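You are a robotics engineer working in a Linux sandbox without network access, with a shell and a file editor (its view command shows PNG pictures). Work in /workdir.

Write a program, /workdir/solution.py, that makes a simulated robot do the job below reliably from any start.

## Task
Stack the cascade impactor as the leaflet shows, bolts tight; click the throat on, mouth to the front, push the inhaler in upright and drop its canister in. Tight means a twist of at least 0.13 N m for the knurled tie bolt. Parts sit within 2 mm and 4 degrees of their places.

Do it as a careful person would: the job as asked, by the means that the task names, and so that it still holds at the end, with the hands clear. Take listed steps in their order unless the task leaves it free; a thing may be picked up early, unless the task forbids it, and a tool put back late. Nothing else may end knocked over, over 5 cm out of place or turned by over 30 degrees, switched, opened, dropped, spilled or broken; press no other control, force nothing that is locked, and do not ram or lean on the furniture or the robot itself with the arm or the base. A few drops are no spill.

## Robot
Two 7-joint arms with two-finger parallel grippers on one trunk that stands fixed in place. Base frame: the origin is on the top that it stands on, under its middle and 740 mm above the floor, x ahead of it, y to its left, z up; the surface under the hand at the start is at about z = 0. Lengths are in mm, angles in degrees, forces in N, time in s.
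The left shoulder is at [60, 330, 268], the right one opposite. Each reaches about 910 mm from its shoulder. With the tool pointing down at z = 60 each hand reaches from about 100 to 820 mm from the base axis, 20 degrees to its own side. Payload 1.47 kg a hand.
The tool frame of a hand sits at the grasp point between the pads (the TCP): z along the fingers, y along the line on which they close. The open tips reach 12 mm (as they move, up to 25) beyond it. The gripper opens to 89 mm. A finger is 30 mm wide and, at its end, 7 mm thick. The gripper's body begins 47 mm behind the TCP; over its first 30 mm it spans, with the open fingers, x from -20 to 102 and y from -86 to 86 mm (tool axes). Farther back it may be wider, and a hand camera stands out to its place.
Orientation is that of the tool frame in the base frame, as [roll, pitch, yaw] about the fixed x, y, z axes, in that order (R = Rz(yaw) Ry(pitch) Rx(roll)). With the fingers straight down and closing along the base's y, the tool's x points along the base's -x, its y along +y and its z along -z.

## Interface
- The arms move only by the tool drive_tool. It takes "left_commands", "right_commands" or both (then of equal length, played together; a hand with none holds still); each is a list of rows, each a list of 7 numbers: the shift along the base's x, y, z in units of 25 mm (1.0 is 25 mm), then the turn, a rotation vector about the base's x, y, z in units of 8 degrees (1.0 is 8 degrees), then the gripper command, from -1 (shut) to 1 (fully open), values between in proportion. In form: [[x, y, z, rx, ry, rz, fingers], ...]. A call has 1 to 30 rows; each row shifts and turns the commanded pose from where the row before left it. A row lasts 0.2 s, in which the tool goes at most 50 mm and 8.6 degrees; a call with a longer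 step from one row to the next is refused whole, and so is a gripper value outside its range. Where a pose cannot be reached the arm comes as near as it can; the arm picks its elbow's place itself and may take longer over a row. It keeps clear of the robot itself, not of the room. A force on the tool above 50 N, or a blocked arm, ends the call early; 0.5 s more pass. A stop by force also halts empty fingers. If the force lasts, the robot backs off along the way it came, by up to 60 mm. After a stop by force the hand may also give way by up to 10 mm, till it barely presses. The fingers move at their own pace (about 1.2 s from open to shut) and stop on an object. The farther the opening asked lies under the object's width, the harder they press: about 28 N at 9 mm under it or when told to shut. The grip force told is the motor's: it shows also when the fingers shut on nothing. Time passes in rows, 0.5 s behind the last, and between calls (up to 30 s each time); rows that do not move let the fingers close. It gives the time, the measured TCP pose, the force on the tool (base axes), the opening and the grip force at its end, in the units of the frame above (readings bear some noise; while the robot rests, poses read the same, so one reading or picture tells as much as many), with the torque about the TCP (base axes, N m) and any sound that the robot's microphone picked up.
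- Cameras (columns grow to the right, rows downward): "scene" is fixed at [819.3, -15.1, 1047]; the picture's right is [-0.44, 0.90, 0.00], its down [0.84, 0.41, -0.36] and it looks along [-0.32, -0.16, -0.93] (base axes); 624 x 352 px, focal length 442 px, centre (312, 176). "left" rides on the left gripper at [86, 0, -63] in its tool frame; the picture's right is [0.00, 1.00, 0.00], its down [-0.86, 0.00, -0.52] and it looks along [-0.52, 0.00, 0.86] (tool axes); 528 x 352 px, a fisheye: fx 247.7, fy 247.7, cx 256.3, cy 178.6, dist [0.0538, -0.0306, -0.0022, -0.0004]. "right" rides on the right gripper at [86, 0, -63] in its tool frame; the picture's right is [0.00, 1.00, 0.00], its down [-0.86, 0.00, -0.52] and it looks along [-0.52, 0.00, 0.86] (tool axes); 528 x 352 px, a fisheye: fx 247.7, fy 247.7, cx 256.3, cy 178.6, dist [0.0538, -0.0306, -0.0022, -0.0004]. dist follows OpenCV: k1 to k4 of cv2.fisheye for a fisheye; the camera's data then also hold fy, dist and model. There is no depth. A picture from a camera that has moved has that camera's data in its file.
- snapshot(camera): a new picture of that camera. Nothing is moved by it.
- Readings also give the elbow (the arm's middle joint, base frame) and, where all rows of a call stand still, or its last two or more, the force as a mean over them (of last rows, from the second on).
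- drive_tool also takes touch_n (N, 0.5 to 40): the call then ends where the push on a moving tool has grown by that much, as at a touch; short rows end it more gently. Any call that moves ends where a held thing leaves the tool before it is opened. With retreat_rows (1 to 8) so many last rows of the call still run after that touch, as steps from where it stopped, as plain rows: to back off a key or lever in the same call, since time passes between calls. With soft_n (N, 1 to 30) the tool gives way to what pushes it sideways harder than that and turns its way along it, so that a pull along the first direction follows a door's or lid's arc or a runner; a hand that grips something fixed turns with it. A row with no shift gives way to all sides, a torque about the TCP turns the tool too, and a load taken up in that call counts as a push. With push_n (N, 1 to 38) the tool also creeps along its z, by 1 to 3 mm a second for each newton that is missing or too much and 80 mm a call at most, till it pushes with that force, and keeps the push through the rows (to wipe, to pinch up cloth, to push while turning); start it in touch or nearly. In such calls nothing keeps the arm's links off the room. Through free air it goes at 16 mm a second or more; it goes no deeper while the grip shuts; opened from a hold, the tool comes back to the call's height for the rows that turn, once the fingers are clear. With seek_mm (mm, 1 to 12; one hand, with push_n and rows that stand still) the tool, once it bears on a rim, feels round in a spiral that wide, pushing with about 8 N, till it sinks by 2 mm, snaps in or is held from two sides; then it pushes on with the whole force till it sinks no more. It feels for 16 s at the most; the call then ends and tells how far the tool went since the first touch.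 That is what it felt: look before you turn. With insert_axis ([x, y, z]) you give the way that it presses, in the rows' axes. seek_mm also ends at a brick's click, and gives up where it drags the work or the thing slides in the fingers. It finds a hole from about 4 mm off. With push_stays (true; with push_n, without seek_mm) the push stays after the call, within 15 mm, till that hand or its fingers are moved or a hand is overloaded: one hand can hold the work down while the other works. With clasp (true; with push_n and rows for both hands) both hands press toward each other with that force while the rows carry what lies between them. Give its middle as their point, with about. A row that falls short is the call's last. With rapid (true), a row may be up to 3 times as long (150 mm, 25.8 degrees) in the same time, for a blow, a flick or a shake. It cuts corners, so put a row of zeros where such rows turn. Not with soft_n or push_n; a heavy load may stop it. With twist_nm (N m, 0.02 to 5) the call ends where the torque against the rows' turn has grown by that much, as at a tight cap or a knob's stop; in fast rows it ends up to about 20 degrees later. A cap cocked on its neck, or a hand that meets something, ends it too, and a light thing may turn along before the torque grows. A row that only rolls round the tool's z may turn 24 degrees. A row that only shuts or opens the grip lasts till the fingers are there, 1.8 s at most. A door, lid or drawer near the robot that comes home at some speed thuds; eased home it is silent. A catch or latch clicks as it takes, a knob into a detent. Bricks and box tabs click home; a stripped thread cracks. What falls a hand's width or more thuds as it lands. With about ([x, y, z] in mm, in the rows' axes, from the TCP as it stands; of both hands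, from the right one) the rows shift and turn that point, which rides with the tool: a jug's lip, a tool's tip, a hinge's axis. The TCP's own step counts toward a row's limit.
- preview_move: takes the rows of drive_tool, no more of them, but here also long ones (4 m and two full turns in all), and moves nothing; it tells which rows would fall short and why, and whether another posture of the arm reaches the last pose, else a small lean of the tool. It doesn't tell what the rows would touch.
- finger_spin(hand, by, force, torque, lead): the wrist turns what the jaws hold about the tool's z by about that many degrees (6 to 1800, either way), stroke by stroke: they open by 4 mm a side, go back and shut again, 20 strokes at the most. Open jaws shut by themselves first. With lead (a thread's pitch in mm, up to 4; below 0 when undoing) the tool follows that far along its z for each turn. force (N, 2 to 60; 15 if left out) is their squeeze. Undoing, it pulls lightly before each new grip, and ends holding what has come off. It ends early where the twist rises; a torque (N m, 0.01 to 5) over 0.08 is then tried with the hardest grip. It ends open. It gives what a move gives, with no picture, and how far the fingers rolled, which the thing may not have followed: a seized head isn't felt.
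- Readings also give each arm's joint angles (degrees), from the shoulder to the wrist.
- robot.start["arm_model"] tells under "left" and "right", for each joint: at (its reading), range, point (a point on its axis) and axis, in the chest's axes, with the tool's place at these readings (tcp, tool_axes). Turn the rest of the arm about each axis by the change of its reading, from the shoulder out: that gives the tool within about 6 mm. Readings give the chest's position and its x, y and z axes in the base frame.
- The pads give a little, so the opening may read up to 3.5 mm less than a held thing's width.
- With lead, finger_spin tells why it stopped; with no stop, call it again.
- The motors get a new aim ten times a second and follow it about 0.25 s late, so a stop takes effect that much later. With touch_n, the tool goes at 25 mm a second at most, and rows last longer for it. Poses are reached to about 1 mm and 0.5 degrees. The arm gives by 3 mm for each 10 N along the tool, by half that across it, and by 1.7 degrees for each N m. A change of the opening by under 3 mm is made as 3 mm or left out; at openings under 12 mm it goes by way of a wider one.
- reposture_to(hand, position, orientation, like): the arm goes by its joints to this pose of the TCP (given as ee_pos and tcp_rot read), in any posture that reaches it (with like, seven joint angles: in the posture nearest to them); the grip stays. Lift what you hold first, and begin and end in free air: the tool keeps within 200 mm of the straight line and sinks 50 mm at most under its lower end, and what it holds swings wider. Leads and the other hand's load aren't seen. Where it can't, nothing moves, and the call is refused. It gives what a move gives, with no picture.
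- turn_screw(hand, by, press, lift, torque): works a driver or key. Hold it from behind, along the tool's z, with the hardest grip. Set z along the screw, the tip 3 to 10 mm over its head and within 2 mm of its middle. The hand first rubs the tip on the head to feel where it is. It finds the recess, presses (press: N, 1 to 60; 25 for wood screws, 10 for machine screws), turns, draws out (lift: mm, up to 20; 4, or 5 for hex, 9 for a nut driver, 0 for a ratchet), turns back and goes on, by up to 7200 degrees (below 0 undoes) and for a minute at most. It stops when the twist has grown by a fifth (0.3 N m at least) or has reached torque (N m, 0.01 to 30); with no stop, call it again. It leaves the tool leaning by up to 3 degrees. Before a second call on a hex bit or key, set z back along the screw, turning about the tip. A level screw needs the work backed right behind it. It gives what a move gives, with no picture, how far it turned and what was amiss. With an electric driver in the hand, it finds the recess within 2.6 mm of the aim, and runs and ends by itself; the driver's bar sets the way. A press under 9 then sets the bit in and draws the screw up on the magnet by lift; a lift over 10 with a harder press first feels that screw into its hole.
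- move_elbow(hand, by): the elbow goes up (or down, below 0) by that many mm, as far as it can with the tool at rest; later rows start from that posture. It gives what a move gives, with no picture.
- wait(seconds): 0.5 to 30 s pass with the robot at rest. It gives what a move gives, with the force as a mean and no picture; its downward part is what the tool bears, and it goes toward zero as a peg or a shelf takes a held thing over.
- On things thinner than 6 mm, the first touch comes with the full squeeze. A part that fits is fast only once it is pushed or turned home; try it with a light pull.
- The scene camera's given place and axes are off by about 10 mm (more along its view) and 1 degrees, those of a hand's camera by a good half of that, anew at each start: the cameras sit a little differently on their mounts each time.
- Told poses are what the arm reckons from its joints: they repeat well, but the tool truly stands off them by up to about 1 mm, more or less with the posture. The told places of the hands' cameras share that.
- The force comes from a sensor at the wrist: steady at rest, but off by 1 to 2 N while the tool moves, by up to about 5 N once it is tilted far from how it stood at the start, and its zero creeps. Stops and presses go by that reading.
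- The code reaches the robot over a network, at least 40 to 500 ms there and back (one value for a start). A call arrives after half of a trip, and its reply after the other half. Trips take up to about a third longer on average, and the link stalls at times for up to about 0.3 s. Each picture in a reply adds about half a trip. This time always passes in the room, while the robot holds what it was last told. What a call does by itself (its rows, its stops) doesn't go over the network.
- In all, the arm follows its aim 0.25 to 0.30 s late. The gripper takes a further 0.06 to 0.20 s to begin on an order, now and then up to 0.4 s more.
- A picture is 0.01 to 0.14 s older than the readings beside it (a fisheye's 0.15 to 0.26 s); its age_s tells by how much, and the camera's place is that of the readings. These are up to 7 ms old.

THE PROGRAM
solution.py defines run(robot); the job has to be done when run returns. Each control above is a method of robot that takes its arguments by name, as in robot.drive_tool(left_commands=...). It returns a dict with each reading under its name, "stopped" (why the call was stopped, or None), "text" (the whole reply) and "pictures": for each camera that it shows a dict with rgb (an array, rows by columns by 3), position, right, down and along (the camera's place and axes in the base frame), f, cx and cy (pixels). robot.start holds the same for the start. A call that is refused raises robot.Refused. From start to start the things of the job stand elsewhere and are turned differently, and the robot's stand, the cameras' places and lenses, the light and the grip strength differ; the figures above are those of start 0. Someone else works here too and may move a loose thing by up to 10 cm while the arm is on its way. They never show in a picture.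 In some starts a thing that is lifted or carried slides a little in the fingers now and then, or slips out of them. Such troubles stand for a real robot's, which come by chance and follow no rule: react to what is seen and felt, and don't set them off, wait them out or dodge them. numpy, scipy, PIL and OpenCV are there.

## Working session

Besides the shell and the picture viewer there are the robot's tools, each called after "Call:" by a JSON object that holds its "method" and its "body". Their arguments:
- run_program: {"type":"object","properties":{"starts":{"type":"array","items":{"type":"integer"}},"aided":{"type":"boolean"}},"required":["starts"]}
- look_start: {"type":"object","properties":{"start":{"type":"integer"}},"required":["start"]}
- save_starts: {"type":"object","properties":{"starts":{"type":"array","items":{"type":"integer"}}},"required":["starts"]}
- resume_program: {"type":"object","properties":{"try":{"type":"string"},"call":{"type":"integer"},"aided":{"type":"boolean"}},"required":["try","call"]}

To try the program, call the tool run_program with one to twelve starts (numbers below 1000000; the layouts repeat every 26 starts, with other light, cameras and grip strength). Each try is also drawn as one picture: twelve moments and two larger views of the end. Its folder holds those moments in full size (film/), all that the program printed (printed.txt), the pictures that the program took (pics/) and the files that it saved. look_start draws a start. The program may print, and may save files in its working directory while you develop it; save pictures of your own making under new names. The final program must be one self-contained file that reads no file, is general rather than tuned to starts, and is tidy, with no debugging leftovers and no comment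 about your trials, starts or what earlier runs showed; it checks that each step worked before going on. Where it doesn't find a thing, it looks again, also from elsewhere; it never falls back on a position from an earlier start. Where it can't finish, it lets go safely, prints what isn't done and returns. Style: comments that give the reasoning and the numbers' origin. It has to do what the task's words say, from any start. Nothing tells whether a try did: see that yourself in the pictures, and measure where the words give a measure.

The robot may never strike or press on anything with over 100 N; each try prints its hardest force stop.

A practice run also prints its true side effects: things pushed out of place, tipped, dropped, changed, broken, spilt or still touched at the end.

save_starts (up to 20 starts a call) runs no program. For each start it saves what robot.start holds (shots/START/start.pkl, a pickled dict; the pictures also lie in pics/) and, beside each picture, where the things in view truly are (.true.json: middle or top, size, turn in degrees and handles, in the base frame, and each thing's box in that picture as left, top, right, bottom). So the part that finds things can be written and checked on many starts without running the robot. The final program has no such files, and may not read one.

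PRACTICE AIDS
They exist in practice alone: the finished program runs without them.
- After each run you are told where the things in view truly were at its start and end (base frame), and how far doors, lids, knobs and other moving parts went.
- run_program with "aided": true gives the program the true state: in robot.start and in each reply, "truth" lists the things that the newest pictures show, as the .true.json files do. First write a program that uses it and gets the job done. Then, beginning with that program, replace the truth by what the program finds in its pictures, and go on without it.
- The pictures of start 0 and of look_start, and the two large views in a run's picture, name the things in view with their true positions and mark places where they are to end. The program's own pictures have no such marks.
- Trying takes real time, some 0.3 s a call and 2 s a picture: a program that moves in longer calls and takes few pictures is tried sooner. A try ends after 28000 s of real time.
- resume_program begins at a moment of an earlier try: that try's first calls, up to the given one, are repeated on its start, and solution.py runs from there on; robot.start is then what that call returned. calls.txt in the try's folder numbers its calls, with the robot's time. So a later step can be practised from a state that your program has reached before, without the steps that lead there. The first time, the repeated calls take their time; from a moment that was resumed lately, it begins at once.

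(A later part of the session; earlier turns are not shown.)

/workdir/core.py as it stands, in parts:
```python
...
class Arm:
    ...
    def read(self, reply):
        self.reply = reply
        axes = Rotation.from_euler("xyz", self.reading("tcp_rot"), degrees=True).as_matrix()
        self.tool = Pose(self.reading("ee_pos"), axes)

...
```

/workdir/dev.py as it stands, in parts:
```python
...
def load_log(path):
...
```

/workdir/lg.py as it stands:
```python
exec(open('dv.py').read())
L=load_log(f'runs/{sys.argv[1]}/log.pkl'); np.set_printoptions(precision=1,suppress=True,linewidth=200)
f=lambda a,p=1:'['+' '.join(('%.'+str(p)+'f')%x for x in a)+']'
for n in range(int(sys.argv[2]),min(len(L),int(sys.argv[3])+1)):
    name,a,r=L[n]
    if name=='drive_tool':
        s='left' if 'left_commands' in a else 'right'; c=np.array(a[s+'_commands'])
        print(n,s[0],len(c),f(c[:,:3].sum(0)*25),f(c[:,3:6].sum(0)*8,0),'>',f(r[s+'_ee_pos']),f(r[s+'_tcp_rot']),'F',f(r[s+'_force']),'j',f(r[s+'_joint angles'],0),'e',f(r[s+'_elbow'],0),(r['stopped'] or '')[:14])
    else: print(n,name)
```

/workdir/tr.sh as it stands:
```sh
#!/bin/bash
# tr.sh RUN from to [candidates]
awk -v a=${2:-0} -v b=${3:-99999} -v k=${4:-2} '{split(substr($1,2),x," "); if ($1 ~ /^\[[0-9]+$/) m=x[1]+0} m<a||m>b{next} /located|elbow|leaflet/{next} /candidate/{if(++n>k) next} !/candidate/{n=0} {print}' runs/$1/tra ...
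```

```bash
cd /workdir; ./tr.sh 038_start111 0 900 2 | grep -v "twists\|   see\|gripped\|   felt\|   stop touch\|seated" | cut -c1-150 | awk '/   stack/{if(++k%4) next} {print}' | head -150
```

```text
[0 0] STEP find the parts
[0 0] large [0.83 0.65 1.01 0.84]
[17 38] calibrated left [ 2.43 -2.03 -1.34 -0.29 -0.39  0.47] [0.79 0.79 0.79 0.79 0.78 0.79 0.79] [ 502.13 -104.38    0.  ] 11.77
[17 38]    then [ 2.6  -2.69 -1.7  -0.43 -0.41  0.47] [ 502.26 -104.24    0.  ] [ 502.47 -104.19    0.  ]
[34 78] calibrated right [-1.43 -5.7  -0.53 -0.3  -0.03  0.1 ] [0.83 0.83 0.83 0.83 0.83 0.83 0.83] [ 503.38 -103.72    0.  ] 11.82
[34 78]    then [-1.4  -6.45 -0.82 -0.53 -0.03  0.17] [ 503.58 -104.06    0.  ] [ 503.34 -103.65    0.  ]
[34 78] STEP put the filter on the base
[34 78] plan filter left toll 0 take 2 goal 0 total 2 lean 0 0 roll 14 -4 36 [ 503.38 -103.72   20.  ] tilt 0 0
[53 121]    stop stopped in row 3 (left hand): touch None 36.00
[54 123]    settled [0.7  1.3  0.05] tool [-0.23 -0.37  2.3 ] [-0.08 -0.21  0.  ] [0.3 0.8 4.7]
[57 125] STEP stack the purple stage
[57 125] plan purple stage right toll 1 take 10 goal 0 total 10 lean -6 -6 roll 0 45 53.50 [ 501.99 -104.59   20.  ] tilt 0 0
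[73 152]    stack [ 503.68 -103.66] 12.07 0.88
[79 159]    stop stopped in row 4 (right hand): touch None 53.30
[82 161] STEP put a cup under the blue stage
[82 161] plan cup right toll 0 take 9 goal 0 total 9 lean 0 0 roll -3 45 36 [ 503.92 -103.66   38.  ] tilt 0 0
[101 188]    stop stopped in row 3 (right hand): touch None 35.30
[104 190] STEP stack the blue stage
[104 190] plan blue stage right toll 0 take 9 goal 0 total 9 lean 0 0 roll -2 45 53.50 [ 503.67 -103.02   38.  ] tilt 0 0
[118 210]    stack [ 503.76 -102.38] 11.77 0.86
[124 217]    stop stopped in row 3 (right hand): touch None 53.30
[127 219] STEP put a cup under the green stage
[127 219] plan cup right toll 0 take 2 goal 0 total 2 lean 0 0 roll -27 -0 36 [ 503.79 -102.68   56.  ] tilt 0 0
[145 243]    stop stopped in row 3 (right hand): touch None 36.00
[148 246] STEP stack the green stage
[148 246] plan green stage right toll 1 take 10 goal 0 total 10 lean -6 -6 roll 2 -0 53.50 [ 503.3 -103.8   56. ] tilt 0 0
[160 263]    stack [ 503.34 -103.44] 11.30 0.77
[166 270]    stop stopped in row 4 (right hand): touch None 53.60
[169 272] STEP put a cup under the yellow stage
[169 272] plan cup right toll 0 take 9 goal 0 total 9 lean 0 0 roll -6 -0 36 [ 503.19 -103.77   74.  ] tilt 0 0
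[174 278] search cup [ 615.46 -273.33    0.  ]
[182 295]    candidate [ 568.59 -318.08   15.84] tilt 175 yaw -159 0.88 7.84 0.34
[182 295]    candidate [ 568.48 -318.06   15.13] tilt 3 yaw -0 0.81 7.13 0.15
[189 319] found cup [ 569.04 -317.72   14.  ] 0.00 -199.79
[189 319] plan cup right toll 0 take 9 goal 0 total 9 lean -0 0 roll 69 -0 36 [ 503.19 -103.77   74.  ] tilt 0 0
[201 347]    SLID [0.99 0.11 2.17] 0.91
[205 356]    stop stopped in row 8 (right hand): touch None 35.30
[205 356]    set down [ 0.58 -0.24  0.41] [-0.2 -0.2 -0.1] [ 146.1  -29.1 -143.8  118.6  -26.2   39.9  -50.4]
[207 358] plan cup right toll 0 take 9 goal 0 total 9 lean -0 0 roll 69 -0 36 [ 503.19 -103.77   74.  ] tilt 0 0
[227 381]    stop stopped in row 3 (right hand): touch None 35.30
[230 383] STEP stack the yellow stage
[230 383] plan yellow stage right toll 0 take 9 goal 0 total 9 lean 0 0 roll 7 -1 53.50 [ 503.42 -103.74   74.  ] tilt 0 0
[243 400]    stack [ 503.39 -103.61] 11.45 0.87
[249 408]    stop stopped in row 3 (right hand): touch None 53.60
[252 411] STEP put a cup under the orange stage
[252 411] plan cup left toll 0 take 9 goal 0 total 9 lean 0 0 roll -4 -4 36 [ 503.54 -103.59   92.  ] tilt 0 0
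[271 438]    stop stopped in row 3 (left hand): touch None 35.30
[274 441] STEP stack the orange stage
[274 441] plan orange stage right toll 1 take 10 goal 0 total 10 lean -6 -6 roll 4 -0 53.50 [ 502.15 -104.57   92.  ] tilt 0 0
[287 463]    stack [ 503.48 -103.71] 11.49 0.88
[293 470]    stop stopped in row 3 (right hand): touch None 53.60
[296 472] STEP put a cup under the red stage
[296 472] plan cup left toll 0 take 2 goal 0 total 2 lean 0 0 roll -70 -4 36 [ 503.27 -103.7   110.  ] tilt 0 0
[316 502]    stop stopped in row 3 (left hand): touch None 36.00
[319 505] STEP stack the red stage
[319 505] plan red stage right toll 0 take 9 goal 0 total 9 lean 0 0 roll 3 -0 53.50 [ 502.15 -104.24  110.  ] tilt 0 0
[331 525]    stack [ 503.41 -103.79] 11.14 0.85
[337 532]    stop stopped in row 3 (right hand): touch None 53.60
[340 534] STEP put the cone on
[340 534] plan cone left toll 0 take 9 goal 0 total 9 lean 0 0 roll -55 -35 54 [ 503.38 -103.68  128.  ] tilt 0 0
[359 565]    stop stopped in row 3 (left hand): touch None 53.90
[362 567] STEP put the bolts in
[362 567] plan bolt left toll 1 take 3 goal 0 total 3 lean 6 6 roll -4 -16 21.80 [ 510.63 -147.01   49.  ] tilt 0 0
[374 586]    stack [ 502.59 -104.41] 12.05 0.89
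[380 598]    stop stopped in row 10 (left hand): touch None 22.00
[381 599]    settled [2.68 1.13 0.04] tool [-0.13  0.04 -0.01] [-0.22 -0.22 -0.09] [1.8 0.1 3.5]
[384 602] plan bolt left toll 0 take 2 goal 0 total 4 lean 0 0 roll -32 129 21.80 [492.94 -62.98  49.  ] tilt 0 0
[402 633]    stop stopped in row 9 (left hand): touch None 22.00
[403 634]    settled [-0.46  2.04  0.53] tool [-0.1  0.1 -0. ] [-0.39  0.22  0.2 ] [0.1 0.6 3.4]
[406 637] STEP tighten the bolts
[415 658]    stack [ 504.44 -104.33] 11.91 0.96
[415 658]    head [ 0.65 43.61 48.75] 0.78 70.57
[447 739]    head [ 0.01 43.95 43.6 ] 0.76 70.28
[453 753]    head [  0.17 -43.16  48.94] 0.78 79.89
[485 835]    head [  0.27 -43.46  43.32] 0.85 79.88
[489 848]    stack [ 504.25 -104.33] 11.88 0.97
[489 848]    head [ 0.05 43.56 43.42] 0.82 70.32
[544 927]    head [  0.33 -43.19  42.94] 0.85 79.88
[578 976]    head [ 0.19 43.98 42.48] 0.83 70.22
[609 1023]    head [  0.16 -43.15  42.73] 0.82 79.97
[627 1054]    stack [ 508.95 -106.39] 6.60 0.95
[627 1054]    head [ 0.01 44.16 42.31] 0.82 65.58
[645 1084]    head [  0.1  -43.25  42.89] 0.83 74.89
[659 1101] STEP click the throat on
[659 1101] plan throat left toll 0 take 9 goal 0 total 9 lean 0 0 roll 25 50 30 [ 508.84 -103.44  147.3 ] tilt 0 0
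[672 1122]    stop stopped in row 8 (left hand): the held thing left the tool; the commanded pose is now the measured one None 0.00
[673 1123] search throat [451.06 122.73   0.  ]
[680 1137]    candidate [456.94 140.91  37.67] tilt 1 yaw 1 0.96 29.67 5.37
[680 1137]    candidate [456.88 140.9   37.69] tilt 1 yaw 1 0.96 29.69 5.42
[686 1179] found throat [457.02 141.04  36.25] 0.69 0.35
[686 1179] plan throat left toll 1 take 10 goal 0 total 10 lean -0 0 roll 26 50 30 [ 508.84 -103.44  147.3 ] tilt 1 0
[698 1228] search stack
[706 1239]    stack [ 516.24 -133.89] 9.63 0.80
[711 1249]    stop stopped in row 9 (left hand): touch None 30.10
[712 1252]    settled [1.68 0.7  2.28] tool [ 0.91 -0.79  8.61] [-0.28 -0.15 -0.1 ] [1.2 0.7 3.6]
[713 1254]    pushed 10 1.98 [0.9 1.2 9.5]
[714 1256]    stop None snap 30.10
[714 1256]    pushed 18 0.78 [ 0.2  1.6 16.8]
[717 1259] STEP push the inhaler in
[717 1259] plan inhaler left toll 3 take 17 goal 1 total 29 lean -12 -12 roll -149 -129 28.30 [ 564.93 -125.53  170.7 ] tilt 0 0
[719 1266] search inhaler [565.    63.78   0.  ]
[725 1279]    candidate [589.63 -11.8   36.78] tilt 1 yaw 11 0.89 36.78 8.36
[725 1279]    candidate [594.66  -9.01  35.24] tilt 22 yaw 10 0.60 35.24 4.64
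[734 1331] found inhaler [590.93 -11.72  35.34] 0.64 10.81
[734 1331] plan inhaler right toll 0 take 9 goal 90 total 99 lean 9 10 roll -8 -43 28.30 [487.69  68.43   8.  ] tilt 1 0
[744 1373]    stop stopped in row 3 (right hand): touch None 27.90
[744 1373]    set down [-0.12  0.79 10.83] [ 0.4 -0.1 -0.2] [ 52.6  28.5  -8.4 108.3  -5.1  36.4  49.2]
[746 1376] search inhaler [487.69  68.43   0.  ]
[754 1393]    candidate [486.34  53.01  37.53] tilt 29 yaw -62 0.58 29.53 -1.88
[754 1393]    candidate [487.15  52.69  36.71] tilt 28 yaw -79 0.59 28.71 -2.78
[761 1435] found inhaler [478.84  59.98  41.19] 22.52 -21.66
[761 1435] plan inhaler left toll 2 take 11 goal 90 total 103 lean -3 20 roll -42 -76 28.30 [363.4   32.92   0.  ] tilt 23 0
[774 1486]    stop stopped in row 8 (left hand): touch None 28.50
[774 1486]    set down [1.06 0.07 0.96] [0.6 0.1 0.5] [  42.8    9.    -5.7  139.    37.6   35.4 -113.9]
[776 1489] search inhaler [363.4   32.92   0.  ]
[782 1501]    candidate [360.3   40.08  28.88] tilt 2 yaw -65 0.67 28.88 0.31
[782 1501]    candidate [360.67  40.25  28.55] tilt 1 yaw -62 0.66 28.55 0.10
[788 1542] found inhaler [360.41  40.48  28.1 ] 0.00 -63.57
[788 1542] plan inhaler right toll 7 take 22 goal 2 total 38 lean -18 -18 roll 67 167 28.30 [ 564.93 -125.53  170.7 ] tilt 0 0
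[800 1598]    SLID [-1.4   0.03 -0.06] 1.00
[804 1607]    settled [2.67 0.18 1.24] tool [14.34 -0.05 -6.03] [ 0.05 -0.3   0.  ] [ 4.1  0.7 -1. ]
[807 1610] STEP drop the canister in
[807 1610] plan canister left toll 3 take 12 goal 1 total 17 lean 12 10 roll -57 -9 22.70 [ 565.43 -124.81  185.08] tilt 0 3
[810 1620] search canister [555.95 160.27   0.  ]
[817 1634]    candidate [555.35  71.5   20.49] tilt 89 yaw -124 0.82 12.49 0.42
[817 1634]    candidate [554.66  70.51  20.39] tilt 94 yaw 55 0.74 12.39 -1.37
[824 1659] found canister [555.06  71.33  20.77] 92.28 56.24
[824 1659] plan canister left toll 8 take 18 goal 8 total 28 lean -22 70 roll -96 -101 22.70 [570. 130.   8.] tilt 92 0
[839 1687]    stop stopped in row 8 (left hand): touch None 22.30
[839 1687]    set down [0.36 0.45 0.3 ] [ 0.6 -0.3  0. ] [ -11.8   63.1   14.9   72.    42.    91.8 -137.7]
[841 1689] search canister [570. 130.   0.]
[847 1702]    candidate [567.99 127.93  36.61] tilt 0 yaw -0 0.90 28.61 1.48
[847 1702]    candidate [568.12 128.17  42.01] tilt 179 yaw -109 0.79 34.01 6.67
[856 1727] found canister [567.95 127.83  35.1 ] 0.00 84.51
[856 1727] plan canister left toll 7 take 9 goal 2 total 15 lean -18 -18 roll 46 141 22.70 [ 565.43 -124.81  185.08] tilt 0 3
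[875 1767] STEP set the inhaler straight
[875 1767] plan inhaler left toll 3 take 17 goal 1 total 29 lean -9 -12 roll -129 -129 28.30 [ 564.34 -124.84  170.7 ] tilt 3 0
[883 1776] TROUBLE Traceback (most recent call last):
  File "solution.py", line 1923, in run
    step()
    ~~~~^^
  File "solution.py", line 1895, in square_inhaler
    self.travel(arm, (seat.rest() @ grasp).shifted(75 * UP))
    ~~~~~~~~~~~^^^^^^^^^^^^^^^^^^^^^^^^^^^^^^^^^^^^^^^^^^^^^
  File "solution.py", line 1181, in travel
    arm.go(goal, pace=pace)
    ~~~~~~^^^^^^^^^^^^^^^^^
  File "solution.py", line 922, in go
    raise Trouble(f"the {self.side} arm does not reach {goal.place.round()}")
<run_path>.Trouble: the left arm does not reach [ 569. -124.  281.]
```

View /workdir/runs/038_start111/film.png

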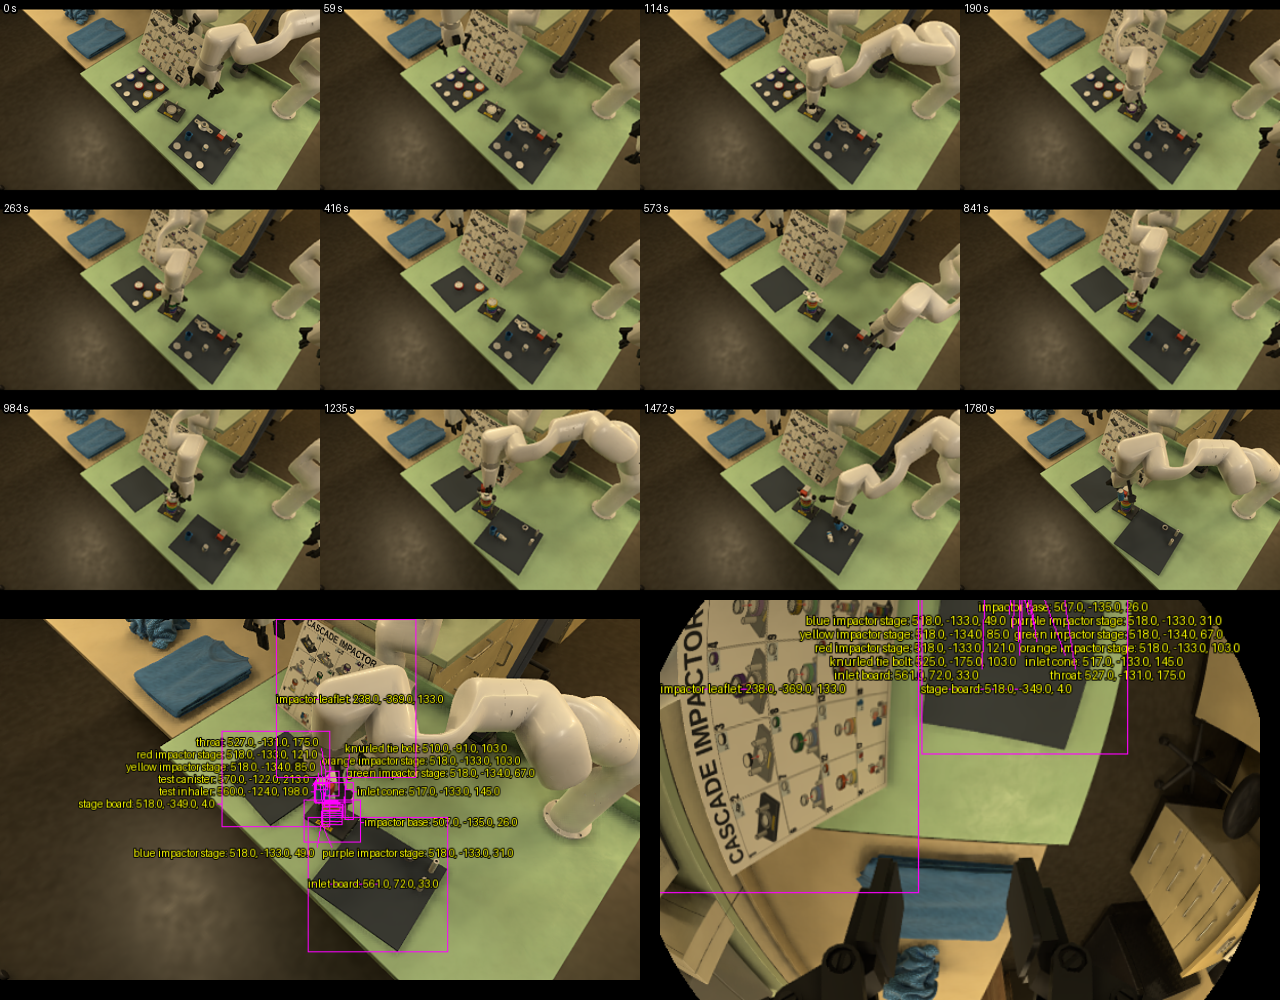

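```bash
cd /workdir; python3 lg.py 038_start111 659 674 | cut -c1-260; ./tr.sh 038_start111 659 673; python3 - <<'EOF'
exec(open('dv.py').read())
L=load_log('runs/038_start111/log.pkl')
print(L[672][1]); print(L[672][2]['text'][:1500])
EOF
```

```text
659 r 3 [0.0 0.0 25.0] [0 0 0] > [514.5 -147.7 205.8] [180.0 0.0 141.9] F [0.5 -0.2 -0.7] j [7 5 15 115 -2 60 -119] e [135 -307 555] 
660 r 12 [-84.4 -282.3 124.2] [-0 0 -47] > [430.8 -430.1 329.8] [-180.0 0.1 94.8] F [0.4 0.0 -0.7] j [-10 -18 -4 119 -1 80 -109] e [17 -326 563] 
661 l 19 [7.4 -252.9 -218.2] [-0 -0 -122] > [438.6 179.4 111.9] [-179.9 0.0 2.9] F [0.3 0.0 -0.2] j [53 -2 -31 140 -1 42 26] e [104 317 562] 
662 l 1 [-0.5 -1.8 -1.8] [-0 -0 -0] > [437.7 176.7 109.8] [-179.9 0.0 2.4] F [0.5 -0.2 0.1] j [53 -1 -31 140 -1 42 25] e [105 315 562] 
663 snapshot
664 l 1 [0.7 1.9 -13.0] [0 -0 -0] > [438.7 179.6 97.1] [-179.9 0.1 2.4] F [0.5 0.0 0.0] j [53 1 -31 140 0 39 24] e [111 308 560] 
665 snapshot
666 l 1 [-0.0 -0.7 -6.1] [0 -0 -0] > [438.1 178.3 91.6] [-179.9 0.1 2.4] F [0.3 0.0 -0.2] j [53 2 -31 140 1 38 23] e [113 304 560] 
667 l 1 [-0.4 -1.1 -0.5] [-0 -0 -0] > [438.4 176.9 90.4] [179.7 -0.3 2.4] F [0.3 -0.2 0.0] j [53 2 -31 141 2 37 23] e [113 304 560] 
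668 l 1 [-0.7 0.3 0.7] [0 0 -0] > [437.4 177.6 91.3] [-179.9 0.1 2.4] F [0.3 0.2 0.1] j [53 2 -31 141 1 38 24] e [113 304 560] 
669 l 7 [0.3 -0.4 -33.4] [-0 -0 -0] > [437.0 176.9 57.5] [-179.9 0.1 2.4] F [0.5 -0.2 0.3] j [52 7 -30 142 6 32 20] e [131 281 553] 
670 l 1 [0.0 0.0 0.0] [0 0 0] > [436.9 177.1 57.7] [-179.8 0.1 2.4] F [0.1 0.8 0.7] j [52 7 -30 142 6 32 20] e [131 281 553] 
671 snapshot
672 l 26 [71.5 -279.3 165.3] [0 -0 4] > [450.7 121.9 85.8] [-179.5 0.5 2.7] F [-0.4 -1.0 2.8] j [59 10 -31 133 7 40 25] e [131 264 550] stopped in row
673 l 1 [0.0 0.0 0.0] [0 0 0] > [451.5 123.7 85.7] [-179.5 0.4 2.7] F [0.8 -0.2 -0.1] j [59 10 -31 133 7 40 25] e [131 265 550] 
674 l 16 [2.5 20.0 179.3] [-0 -1 79] > [453.6 143.2 265.4] [-179.9 0.2 82.2] F [0.8 0.3 0.1] j [54 -9 -27 119 -4 69 111] e [80 342 565] 
[659 1101] STEP click the throat on
[659 1101] plan throat left toll 0 take 9 goal 0 total 9 lean 0 0 roll 25 50 30 [ 508.84 -103.44  147.3 ] tilt 0 0
[663 1112]    see throat [-0.14 -0.06  0.  ] -0.47 0.94
[665 1113]    see throat [-0.26 -0.26  0.  ] 0.17 0.98
[670 1119]    gripped 30.10 28.00 [-0.78 -0.13 -0.22]
[671 1119]    see throat [-0.4  -1.37  0.  ] 0.00 0.93
[672 1122]    stop stopped in row 8 (left hand): the held thing left the tool; the commanded pose is now the measured one None 0.00
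[673 1123] search throat [451.06 122.73   0.  ]
{'left_commands': [[0.0, 0.0, 0.46, 5.19046218328787e-19, -5.0085945720220425e-20, -8.425758845711655e-18, -1.0], [0.0, 0.0, 0.46, 5.19046218328787e-19, -5.0085945720220425e-20, -8.425758845711655e-18, -1.0], [0.0, 0.0, 0.0, 0.0, 0.0, 0.0, -1.0], [0.16828078154345805, -0.6572555971781412, 0.0, 1.568203090863693e-17, -1.620933936149897e-17, 0.025807849481148646, -1.0], [0.1682807815434603, -0.6572555971781423, 0.0, 1.539385971700009e-17, -1.7830167382504954e-17, 0.025807849481148597, -1.0], [0.16828078154345805, -0.6572555971781412, 0.0, 1.3683417789903368e-17, -1.6879831146220484e-17, 0.025807849481151765, -1.0], [0.1682807815434603, -0.6572555971781417, 0.0, 1.649292858573815e-17, -1.813142356457473e-17, 0.02580784948114871, -1.0], [0.16828078154345805, -0.6572555971781417, 0.0, 1.5305309810001945e-17, -1.7279758387904793e-17, 0.025807849481148597, -1.0], [0.1682807815434603, -0.6572555971781412, 0.0, 1.606148248289866e-17, -1.629845877889816e-17, 0.025807849481148594, -1.0], [0.16828078154345805, -0.6572555971781417, 0.0, 1.4834496051460017e-17, -1.7288283293456286e-17, 0.02580784948115187, -1.0], [0.042070195385865074, -0.16431389929453544, 0.6468254106879574, 3.8712724786006356e-18, -4.001551190818845e-18, 0.006451962370287125, -1.0], [0.042070195385865074, -0.16431389929453544, 0.6468254106879574, 3.8712724786006356e-18, -4.001551190818845e-18, 0.006451962370287125, -1.0], [0.042070195385865074, -0.16431389929453544, 0.6468254106879574, 3.8712724786006356e-18, -4.001551190818845e-18, 0.006451962370287125, -1.0], [0.042070195385865074, -0.16431389929453544, 0.6468254106879574, 3.8712724786006356e-18, -4.001551190818845e-18, 0.006451962370287125, -1.0], [0.16828078154345805, -0.6572555971781412, 0.0008807311140208184, 1.5151207059155303e-17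, -1.646448601002066e-17, 0.025807849481151817, -1.0], [0.08414039077173015, -0.32862779858907115, 0.46995813301963435, 7.599040284064224e-18, -9.063309123240532e-18, 0.012903924740575938, -1.0], [0.08414039077173015, -0.32862779858907115, 0.46995813301963435, 7.599040284064224e-18, -9.063309123240532e-18, 0.012903924740575938, -1.0], [0.08414039077172902, -0.3286277985890706, 0.6281990931333781, 7.889477422423735e-18, -8.280233472291806e-18, 0.012903924740574285, -1.0], [0.08414039077172902, -0.3286277985890706, 0.6281990931333781, 7.889477422423735e-18, -8.280233472291806e-18, 0.012903924740574285, -1.0], [0.08414039077173015, -0.3286277985890706, 0.35799999999999954, 8.13111133982681e-18, -7.953075431460725e-18, 0.012903924740574323, -1.0], [0.08414039077173015, -0.3286277985890706, 0.35799999999999954, 8.13111133982681e-18, -7.953075431460725e-18, 0.012903924740574323, -1.0], [0.16828078154345805, -0.6572555971781423, 0.0, 1.5741823024783095e-17, -1.786189887965099e-17, 0.025807849481151803, -1.0], [0.1682807815434603, -0.6572555971781412, 0.07550292968750114, 1.5871185392639925e-17, -1.5588110620186006e-17, 0.025807849481148767, -1.0], [0.16828078154345805, -0.6572555971781423, 0.0, 1.4047716131081465e-17, -1.6495025783141247e-17, 0.025807849481148556, -1.0], [0.16828078154345805, -0.6572555971781412, 0.0, 1.696682491742279e-17, -1.7915153924295915e-17, 0.02580784948114865, -1.0], [0.1682807815434603, -0.6572555971781406, 0.11600024413975348, 1.5538620595363304e-17, -1.53776677150048e-17, 0.025807849481151793, -1.0]]}
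clock: 1122.0
left_ee_pos: [450.7, 121.9, 85.8]
left_tcp_rot: [-179.5, 0.5, 2.7]
left_force: [-0.4, -1.0, 2.8]
left_ft_torque: [0.01, 0.13, -0.01]
left_opening: 0.0
left_grip_force: 22.7
left_joint angles: [58.8, 9.5, -30.8, 132.7, 7.3, 40.0, 25.4]
left_elbow: [131.0, 264.1, 550.0]
right_ee_pos: [430.7, -430.6, 330.0]
right_tcp_rot: [179.9, 0.1, 94.8]
right_force: [0.3, 0.0, -0.5]
right_ft_torque: [0.01, 0.03, 0.0]
right_opening: 27.6
right_grip_force: 0.0
right_joint angles: [-10.2, -18.6, -4.2, 118.9, -1.4, 79.5, -108.7]
right_elbow: [16.0, -325.7, 562.0]
left joints allow a turn about the tool's z of: [200.0, -190.0]
chest position: [0.1, -0.1, 267.9]
chest axes: [[1.0, -0.0001, 0.0], [0.0001, 1.0, 0.0], [0.0, 0.0, 1.0]]
stopped in row 8 (left hand): the held thing left the tool; the commanded pose is now the measured one
```

```bash
cd /workdir; n=$(grep "STEP click" runs/038_start103/trace.txt | sed 's/\[\([0-9]*\).*/\1/'); ./tr.sh 038_start103 $n 999 2 | cut -c1-170; python3 lg.py 038_start103 $n $((n+14)) | cut -c1-220
```

```text
[644 1283] STEP click the throat on
[644 1283] plan throat left toll 0 take 9 goal 0 total 9 lean 0 0 roll 25 61 30 [ 519.65 -112.72  147.3 ] tilt 0 0
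[648 1294]    see throat [ 0.39 -0.55  0.  ] -0.74 0.94
[650 1296]    see throat [ 0.03 -0.15  0.  ] 0.52 0.93
[655 1304]    gripped 30.00 28.10 [ 0.47 -0.24  0.28]
[656 1304]    see throat [-0.13 -1.05  0.  ] 0.00 0.94
[657 1308]    stop stopped in row 15 (left hand): the held thing left the tool; the commanded pose is now the measured one None 0.00
[658 1310] search throat [475.72  52.85   0.  ]
[664 1325]    candidate [496.66  68.57  28.53] tilt 32 yaw 8 0.97 20.53 0.85
[664 1325]    candidate [503.84  69.58  40.56] tilt 151 yaw -172 0.77 32.56 1.18
[671 1370] found throat [497.    67.82  27.78] 31.23 8.33
[671 1370] plan throat left toll 6 take 15 goal 1 total 16 lean -21 10 roll 39 61 30 [ 519.65 -112.72  147.3 ] tilt 31 0
[674 1406]    see throat [-0.29  0.38 -0.17] -0.11 0.80
[676 1408]    see throat [ 1.1  -0.16  0.67] 0.16 0.83
[680 1416]    gripped 30.00 28.00 [-0.62 -0.88 -0.3 ]
[681 1416]    see throat [-0.09 -1.01 -0.06] 0.00 0.69
[683 1422]    see throat [0.1 0.2 0. ] 0.00 0.83
[683 1422]    stack [ 519.08 -112.59] 17.07 0.83
[683 1422]    see cone [-1.35  0.81  0.  ] 0.20 0.52
[687 1429]    stop stopped in row 10 (left hand): touch None 30.00
[687 1429]    felt [ 0.49  0.38 10.28] [-0.1  0.5  0.3]
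[688 1433]    settled [0.46 0.47 2.7 ] tool [-1.46 -0.27  7.46] [-0.13 -0.25 -0.03] [-0.6  1.3  3.9]
[689 1435]    pushed 10 2.54 [-0.2  0.5  9.2]
[690 1438]    stop None snap 30.00
[690 1438]    pushed 18 1.35 [-1.5  2.3 16.6]
[693 1441]    stack [ 518.79 -112.3 ] 16.91 0.82
[693 1441]    see cone [0.02 0.12 0.  ] -0.45 0.55
[693 1441]    see throat [ 0.52 -0.36  0.  ] 1.58 0.87
[693 1441]    seated [ 0.52 -0.36 -0.  ]
[693 1441] STEP push the inhaler in
[693 1441] plan inhaler left toll 1 take 13 goal 0 total 25 lean -6 -6 roll -150 -122 28.30 [566.1  -96.85 170.7 ] tilt 0 0
[696 1450]    see inhaler [-0.32 -0.52  0.  ] 0.40 0.93
[698 1452]    see inhaler [ 0.09 -0.47  0.  ] -0.24 0.88
[702 1460]    gripped 28.30 27.30 [-0.8   0.06 -0.6 ]
[703 1460]    see inhaler [ 0.22 -0.52  0.  ] 0.00 0.91
[706 1468]    see inhaler [ 0.11 -0.08  0.  ] 0.00 0.88
[706 1468]    see throat [-0.24 -0.09  0.  ] -0.46 0.97
[708 1476]    settled [ 0.19 -0.17  0.46] tool [17.92 -0.3  -2.52] [-0.44 -0.25  0.15] [2.7 1.3 0. ]
[711 1479]    see throat [-0.12  0.35  0.  ] -0.17 0.73
[711 1479]    see inhaler [0.26 0.55 0.01] 0.00 0.84
[711 1479]    seated [ 0.46  0.55 -0.6 ]
[711 1479] STEP drop the canister in
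[711 1479] plan canister left toll 3 take 12 goal 1 total 15 lean 12 10 roll -57 -2 22.70 [566.86 -96.35 185.08] tilt 0 3
[713 1486]    see canister [-0.14 -0.94  0.  ] 0.00 0.82
[715 1488]    see canister [-0.13 -0.33  0.  ] 0.00 0.85
[720 1496]    gripped 22.30 28.10 [-0.14  0.12 -0.23]
[721 1496]    see canister [0.1  0.07 0.  ] 0.00 0.98
[724 1505]    see canister [ 0.06 -0.19  0.01] 0.00 0.88
[724 1505]    see inhaler [-0.44  0.22 -0.02] 0.00 0.73
[727 1515]    felt [-0.46  0.88  2.57] [0.2 0.3 0.2]
[730 1518]    see inhaler [-0.16  1.64 -0.01] 0.00 0.77
[730 1518]    see canister [ 0.5  -0.8   0.04] 0.00 0.87
[730 1518]    seated [ 0.69 -0.64  0.04]
[730 1518] STEP set the inhaler straight
[730 1518] plan inhaler left toll 7 take 17 goal 2 total 29 lean -15 -18 roll -122 -122 28.30 [565.84 -97.25 170.7 ] tilt 3 0
[734 1526]    see throat [ 0.16 -0.36  0.  ] -0.11 0.70
[736 1532]    see throat [-0.51  0.05  0.  ] 0.31 0.81
[736 1532]    see inhaler [2.39 0.94 0.13] 0.00 0.95
[736 1532]    seated [ 2.6   0.94 -0.6 ]
[741 1538]    see throat [ 0.01 -0.05  0.  ] 0.14 0.83
[741 1538]    see inhaler [2.27 0.22 0.12] 0.00 1.00
[741 1538]    seated [ 2.47  0.22 -0.6 ]
[742 1541] STEP take the hands away
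644 r 3 [0.0 0.0 25.0] [0 0 0] > [531.3 -153.1 206.5] [-179.7 0.3 140.4] F [-0.4 -0.1 0.3] j [2 8 19 111 -3 61 -117] e [149 -309 551] 
645 r 13 [-101.4 -276.8 123.5] [0 -0 -46] > [429.7 -430.0 329.9] [179.6 -0.1 95.0] F [-0.7 -0.2 0.8] j [-15 -19 -0 120 0 79 -110] e [16 -319 562] 
646 l 19 [13.4 -252.2 -218.6] [-0 -0 -122] > [442.1 177.3 112.0] [179.9 0.1 3.6] F [0.0 0.2 0.2] j [53 -1 -31 139 -0 42 26] e [106 314 562] 
647 l 1 [1.1 -0.4 -1.9] [0 -0 -0] > [443.2 176.9 110.3] [179.9 0.2 3.0] F [0.2 0.4 0.3] j [53 -0 -31 138 0 42 25] e [108 312 561] 
648 snapshot
649 l 1 [-0.2 0.7 -13.5] [0 -0 -0] > [443.0 177.8 96.5] [-179.8 -0.4 2.6] F [0.1 0.0 0.2] j [52 1 -31 140 1 39 24] e [113 305 560] 
650 snapshot
651 l 1 [-0.2 -0.2 -6.1] [-0 0 1] > [443.1 177.9 90.6] [-179.8 -0.5 3.0] F [0.2 0.2 0.5] j [52 2 -31 140 1 38 24] e [116 301 559] 
652 l 1 [0.5 -1.7 0.5] [-0 0 0] > [444.0 175.2 91.1] [179.9 0.2 3.5] F [0.2 0.1 0.4] j [52 3 -30 139 3 38 24] e [118 299 558] 
653 l 1 [-0.4 1.0 0.0] [0 -0 -0] > [443.1 176.8 90.7] [179.9 0.2 3.0] F [0.2 0.1 0.3] j [52 3 -30 140 2 38 23] e [117 300 559] 
654 l 7 [0.5 -0.6 -32.8] [0 -0 0] > [443.8 176.1 57.9] [179.9 0.2 3.0] F [0.2 -0.2 0.4] j [51 8 -29 140 8 33 19] e [135 278 551] 
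655 l 1 [0.0 0.0 0.0] [0 0 0] > [444.1 176.0 58.2] [-179.7 0.0 3.0] F [0.0 0.8 0.6] j [52 8 -29 140 7 33 20] e [134 277 551] 
656 snapshot
657 l 29 [76.2 -287.6 165.3] [-0 -0 14] > [476.5 52.4 129.0] [-179.9 -0.4 9.2] F [-0.4 0.4 0.1] j [60 14 -28 119 8 49 37] e [139 241 541] stopped in row
658 l 1 [0.0 0.0 0.0] [0 0 0] > [476.4 52.1 129.0] [-179.9 -0.4 9.1] F [0.1 0.1 0.1] j [60 14 -28 118 8 49 37] e [139 241 541] 
```

```bash
cd /workdir; python3 lg.py 038_start111 872 884 | cut -c1-220; python3 lg.py 038_start105 301 318 | cut -c1-220; W=420 H=330 python3 rp.py 038_start105 303,305 2 30; cat rp.py | head -30
```

```text
872 l 29 [-2.2 -0.4 -43.2] [0 0 0] > [569.0 -114.8 258.1] [-177.2 17.9 100.5] F [0.7 -0.3 -0.7] j [42 33 -7 71 20 66 130] e [215 201 487] 
873 l 1 [0.0 0.0 0.0] [0 0 0] > [569.8 -114.3 258.1] [-176.8 18.2 100.7] F [0.7 -0.3 -0.7] j [41 33 -7 71 20 66 129] e [216 202 487] 
874 l 3 [0.0 0.0 32.9] [0 0 0] > [569.4 -114.7 291.8] [-176.8 18.1 100.7] F [0.8 -0.2 -0.9] j [41 33 -7 66 20 72 131] e [217 202 486] 
875 snapshot
876 l 30 [-1.1 -7.1 -2.5] [-2 -3 -223] > [569.1 -115.5 290.2] [-177.4 16.8 64.7] F [0.8 -0.2 -0.9] j [35 58 -0 20 18 101 102] e [288 172 377] 
877 l 7 [-0.2 -1.5 -0.6] [-0 2 -48] > [568.3 -114.7 289.9] [-177.4 16.8 63.8] F [0.7 -0.6 -0.5] j [35 57 -0 21 18 101 101] e [286 173 382] 
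878 l 30 [0.3 -9.4 -9.3] [-3 -1 -234] > [568.1 -114.5 289.9] [-177.5 16.9 63.2] F [0.8 -0.5 -0.7] j [35 56 0 23 17 100 101] e [285 174 386] 
879 l 1 [0.0 0.0 0.0] [0 0 0] > [568.1 -114.6 289.8] [-177.5 16.9 63.3] F [0.8 -0.5 -0.7] j [35 57 0 23 17 100 101] e [285 174 386] 
880 l 30 [0.5 -9.5 -9.2] [-3 -1 -233] > [567.8 -113.8 289.9] [-177.5 16.9 62.8] F [0.4 -0.6 -0.4] j [35 56 0 23 17 100 100] e [285 175 386] 
881 l 1 [0.0 0.0 0.0] [0 0 0] > [567.7 -113.9 289.9] [-177.5 16.9 62.8] F [0.6 -0.7 -0.5] j [35 56 0 23 17 100 100] e [285 175 386] 
882 l 30 [0.9 -9.9 -9.0] [-3 -1 -225] > [566.9 -113.1 288.6] [-177.5 16.9 61.8] F [0.6 -0.5 -0.4] j [35 57 0 22 17 101 100] e [286 174 382] 
883 l 2 [0.0 -0.3 -0.3] [0 0 -8] > [566.4 -112.3 288.7] [-177.6 16.9 60.7] F [0.8 -0.4 -0.5] j [34 57 0 22 17 101 98] e [286 174 383] 
884 l 1 [0.0 0.0 0.0] [0 0 0] > [566.3 -112.3 288.7] [-177.5 16.9 60.7] F [0.8 -0.6 -0.5] j [34 57 0 22 17 101 98] e [286 174 383] 
301 snapshot
302 l 30 [10.6 -0.9 -10.0] [-3 -8 213] > [579.1 -3.8 101.6] [-176.0 -15.2 69.6] F [0.1 0.6 0.4] j [50 44 -18 76 -1 70 106] e [228 158 444] 
303 snapshot
304 l 2 [-1.4 0.3 -41.4] [-0 0 0] > [578.7 -3.3 61.1] [-176.1 -14.7 70.1] F [0.2 -0.1 0.9] j [49 47 -17 78 -1 64 107] e [234 153 432] 
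305 snapshot
306 l 1 [-1.0 -0.5 -6.2] [0 0 -2] > [577.1 -4.0 54.3] [-175.6 -14.9 67.7] F [0.4 0.5 0.3] j [49 47 -17 79 -1 64 106] e [235 152 430] 
307 l 1 [-0.9 0.3 0.2] [-0 -0 0] > [576.6 -3.3 54.5] [-176.1 -14.7 67.8] F [0.4 0.4 0.2] j [49 47 -17 80 -1 63 106] e [233 153 433] 
308 l 5 [-1.9 0.2 -23.3] [0 0 0] > [576.4 -4.2 50.6] [-176.3 -14.9 67.8] F [0.3 0.3 1.0] j [49 47 -17 80 -1 62 106] e [233 151 432] stopped in row
309 l 2 [1.1 -0.0 22.9] [0 0 0] > [577.0 -3.6 72.8] [-175.8 -15.0 67.7] F [0.1 0.3 0.1] j [49 45 -17 78 -2 65 105] e [231 155 438] 
310 l 3 [2.3 -1.3 29.6] [-0 -0 0] > [579.2 -5.4 102.1] [-175.7 -15.1 68.2] F [0.2 0.3 0.2] j [49 44 -17 76 -2 70 105] e [228 158 444] 
311 snapshot
312 l 2 [-1.4 1.6 -41.6] [-0 -0 1] > [578.1 -4.2 61.9] [-176.2 -14.9 69.0] F [0.1 0.3 0.3] j [49 46 -17 78 -1 64 107] e [233 153 433] 
313 snapshot
314 l 1 [-0.7 0.5 -7.0] [-0 0 -1] > [577.5 -3.7 53.8] [-176.0 -14.9 68.2] F [0.2 0.5 0.3] j [49 47 -17 79 -1 63 106] e [234 152 431] 
315 l 1 [-1.2 0.1 0.7] [0 0 0] > [576.8 -3.3 55.2] [-176.1 -14.9 68.2] F [0.1 0.2 0.2] j [49 47 -17 80 -1 63 106] e [233 152 433] 
316 l 1 [-0.5 -0.3 -0.7] [0 0 0] > [575.8 -3.7 53.9] [-175.6 -15.1 68.1] F [0.1 0.4 0.2] j [49 47 -17 79 -1 64 106] e [234 151 430] 
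317 l 5 [-1.0 0.7 -22.7] [-0 -0 0] > [576.2 -3.8 50.1] [-176.0 -14.6 68.1] F [0.0 0.5 0.4] j [49 47 -17 80 -1 62 106] e [234 152 431] stopped in row
318 l 2 [1.4 -0.3 23.4] [0 -0 0] > [577.0 -3.9 73.3] [-175.8 -15.3 68.5] F [0.2 0.4 0.1] j [49 46 -17 78 -2 66 106] e [231 154 436] 
# pictures of a run with the believed poses drawn in:  [W= H= G=] rp.py RUN n1,n2 zoom ztool|full [nomarks]
exec(open('dv.py').read())
import os
want=[int(x) for x in sys.argv[2].split(',')]; K=float(sys.argv[3]); full=sys.argv[4]=='full'; E=os.environ.get
ims=[]
for n,v in looks(sys.argv[1],want).items():
    T=[t for t in things_of(v) if full or apart(t.place,v.tool.place)<130]
    im=draw(v,T if len(sys.argv)<=5 else (),K,screens=T,crop=None if full else (v.tool.point([0,0,float(sys.argv[4])]),int(E('W',400)),int(E('H',500))),gain=float(E('G',1.2)))
    cv2.putText(im,str(n),(5,20),0,.7,(255,255,255),2); ims.append(im)
cv2.imwrite('v/a.png',vt.grid(ims,min(2 if full else 4,len(ims))))
```

View /workdir/v/a.png

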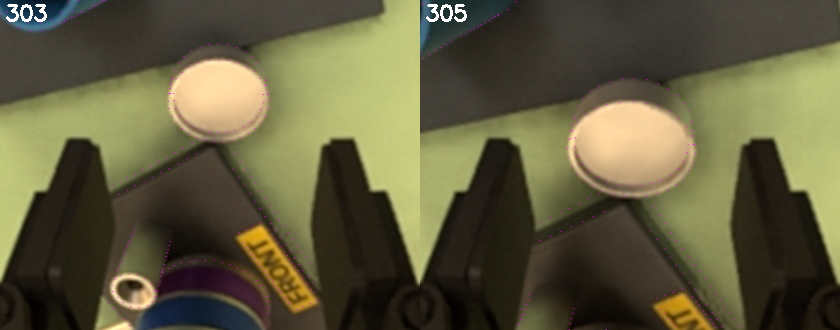

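```bash
cd /workdir; python3 - <<'EOF'
exec(open('dv.py').read())
L=load_log('runs/038_start105/log.pkl')
for n in (307,308,388):
    print({k:(np.round(v,2).tolist() if 'comm' in k else v) for k,v in L[n][1].items()}); print(L[n][2]['text'][:1500]); print()
L=load_log('runs/038_start111/log.pkl')
for n in (874,876,877,878):
    print([l for l in L[n][2]['text'].split('\n') if not l.startswith(('right','chest'))]); print()
EOF
python3 rp.py 038_start105 303,305 1.2 full
```

```text
{'left_commands': [[-0.03, 0.01, 0.01, -0.01, -0.04, 0.0, 0.13]]}
clock: 609.7
left_ee_pos: [576.6, -3.3, 54.5]
left_tcp_rot: [-176.1, -14.7, 67.8]
left_force: [0.4, 0.4, 0.2]
left_ft_torque: [-0.06, 0.07, 0.02]
left_opening: 50.4
left_grip_force: 0.1
left_joint angles: [49.2, 46.6, -16.8, 79.7, -1.2, 62.6, 105.6]
left_elbow: [233.0, 153.0, 432.9]
right_ee_pos: [430.1, -430.0, 329.7]
right_tcp_rot: [179.8, 0.2, -123.3]
right_force: [-0.1, 0.4, 0.6]
right_ft_torque: [-0.06, 0.0, -0.01]
right_opening: 88.7
right_grip_force: 0.0
right_joint angles: [114.1, 25.8, -139.6, 118.2, 16.7, 82.5, 92.5]
right_elbow: [54.2, -233.0, 549.0]
left joints allow a turn about the tool's z of: [300.0, -90.0]
chest position: [-0.1, -0.1, 268.2]
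chest axes: [[1.0, 0.0, 0.0], [0.0, 1.0, 0.0], [0.0, 0.0, 1.0]]

{'left_commands': [[-0.02, 0.0, -0.19, 0.01, 0.0, 0.0, 0.13], [-0.02, 0.0, -0.19, 0.01, 0.0, 0.0, 0.13], [-0.02, 0.0, -0.19, 0.01, 0.0, 0.0, 0.13], [-0.02, 0.0, -0.19, 0.01, 0.0, 0.0, 0.13], [-0.02, 0.0, -0.19, 0.01, 0.0, 0.0, 0.13]], 'touch_n': 6}
clock: 611.3
left_ee_pos: [576.4, -4.2, 50.6]
left_tcp_rot: [-176.3, -14.9, 67.8]
left_force: [0.3, 0.3, 1.0]
left_ft_torque: [-0.08, 0.06, 0.0]
left_opening: 50.4
left_grip_force: 0.1
left_joint angles: [49.4, 46.9, -16.9, 79.9, -1.3, 61.9, 105.9]
left_elbow: [232.9, 151.1, 431.9]
right_ee_pos: [430.1, -430.0, 329.7]
right_tcp_rot: [179.8, 0.2, -123.3]
right_force: [0.0, 0.4, 0.7]
right_ft_torque: [-0.06, 0.0, 0.0]
right_opening: 88.7
right_grip_force: 0.1
right_joint angles: [114.1, 25.8, -139.6, 118.2, 16.7, 82.5, 92.5]
right_elbow: [54.2, -233.0, 549.0]
left joints allow a turn about the tool's z of: [300.0, -90.0]
chest position: [-0.1, -0.1, 268.2]
chest axes: [[1.0, 0.0, 0.0], [0.0, 1.0, 0.0], [0.0, 0.0, 1.0]]
stopped in row 4 (left hand): the force on the tool changed by as much as was asked; the commanded pose now lies on the row's line, as far along as the tool got

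{'left_commands': [[-0.01, 0.0, -0.18, -0.0, 0.0, -0.0, 0.13], [-0.01, 0.0, -0.18, -0.0, 0.0, -0.0, 0.13], [-0.01, 0.0, -0.18, -0.0, 0.0, -0.0, 0.13], [-0.01, 0.0, -0.18, -0.0, 0.0, -0.0, 0.13], [-0.01, 0.0, -0.18, -0.0, 0.0, -0.0, 0.13]], 'touch_n': 6}
clock: 757.9
left_ee_pos: [576.1, -2.8, 50.6]
left_tcp_rot: [-176.2, -14.7, 66.9]
left_force: [0.8, 0.7, 1.1]
left_ft_torque: [-0.15, 0.11, 0.03]
left_opening: 50.4
left_grip_force: 0.0
left_joint angles: [48.6, 46.4, -15.8, 80.5, -2.2, 61.6, 105.4]
left_elbow: [234.2, 154.0, 432.9]
right_ee_pos: [430.1, -430.1, 329.7]
right_tcp_rot: [179.8, 0.2, -123.3]
right_force: [-0.1, 0.5, 0.8]
right_ft_torque: [-0.09, -0.01, -0.01]
right_opening: 88.7
right_grip_force: 0.0
right_joint angles: [113.9, 25.8, -139.5, 118.2, 16.8, 82.5, 92.4]
right_elbow: [54.0, -231.9, 548.9]
left joints allow a turn about the tool's z of: [300.0, -90.0]
chest position: [-0.1, -0.1, 268.2]
chest axes: [[1.0, 0.0, 0.0], [0.0, 1.0, 0.0], [0.0, 0.0, 1.0]]
stopped in row 3 (left hand): the force on the tool changed by as much as was asked; the commanded pose now lies on the row's line, as far along as the tool got

['clock: 1767.2', 'left_ee_pos: [569.4, -114.7, 291.8]', 'left_tcp_rot: [-176.8, 18.1, 100.7]', 'left_force: [0.8, -0.2, -0.9]', 'left_ft_torque: [-0.02, 0.13, -0.05]', 'left_opening: 32.9', 'left_grip_force: 0.2', 'left_joint angles: [40.9, 32.8, -7.1, 65.7, 19.7, 71.6, 130.9]', 'left_elbow: [217.0, 202.0, 486.1]', "left joints allow a turn about the tool's z of: [330.0, -50.0]"]

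['clock: 1770.3', 'left_ee_pos: [569.1, -115.5, 290.2]', 'left_tcp_rot: [-177.4, 16.8, 64.7]', 'left_force: [0.8, -0.2, -0.9]', 'left_ft_torque: [0.0, 0.16, -0.04]', 'left_opening: 42.8', 'left_grip_force: 0.2', 'left_joint angles: [34.7, 58.4, -0.2, 19.6, 17.6, 101.4, 102.5]', 'left_elbow: [287.9, 171.9, 377.0]', 'left hand out of reach, approached as far as the arm can: row 7 (row 7: the arm is stretched; short by 1.0 mm and 4.0 degrees)', "left joints allow a turn about the tool's z of: [280.0, -70.0]"]

['clock: 1771.1', 'left_ee_pos: [568.3, -114.7, 289.9]', 'left_tcp_rot: [-177.4, 16.8, 63.8]', 'left_force: [0.7, -0.6, -0.5]', 'left_ft_torque: [0.07, 0.13, -0.04]', 'left_opening: 42.8', 'left_grip_force: 0.1', 'left_joint angles: [34.7, 57.4, -0.2, 21.3, 17.5, 101.0, 101.4]', 'left_elbow: [286.0, 172.9, 381.9]', 'left hand out of reach, approached as far as the arm can: row 1 (row 1: the arm is stretched; short by 1.0 mm and 7.0 degrees)', "left joints allow a turn about the tool's z of: [280.0, -70.0]"]

['clock: 1771.9', 'left_ee_pos: [568.1, -114.5, 289.9]', 'left_tcp_rot: [-177.5, 16.9, 63.2]', 'left_force: [0.8, -0.5, -0.7]', 'left_ft_torque: [0.04, 0.14, -0.05]', 'left_opening: 42.8', 'left_grip_force: 0.0', 'left_joint angles: [34.7, 56.5, 0.1, 22.9, 17.3, 100.3, 100.7]', 'left_elbow: [285.1, 174.0, 385.9]', 'left hand out of reach, approached as far as the arm can: row 1 (row 1: the arm is stretched; short by 1.0 mm and 7.0 degrees)', "left joints allow a turn about the tool's z of: [280.0, -70.0]"]
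```

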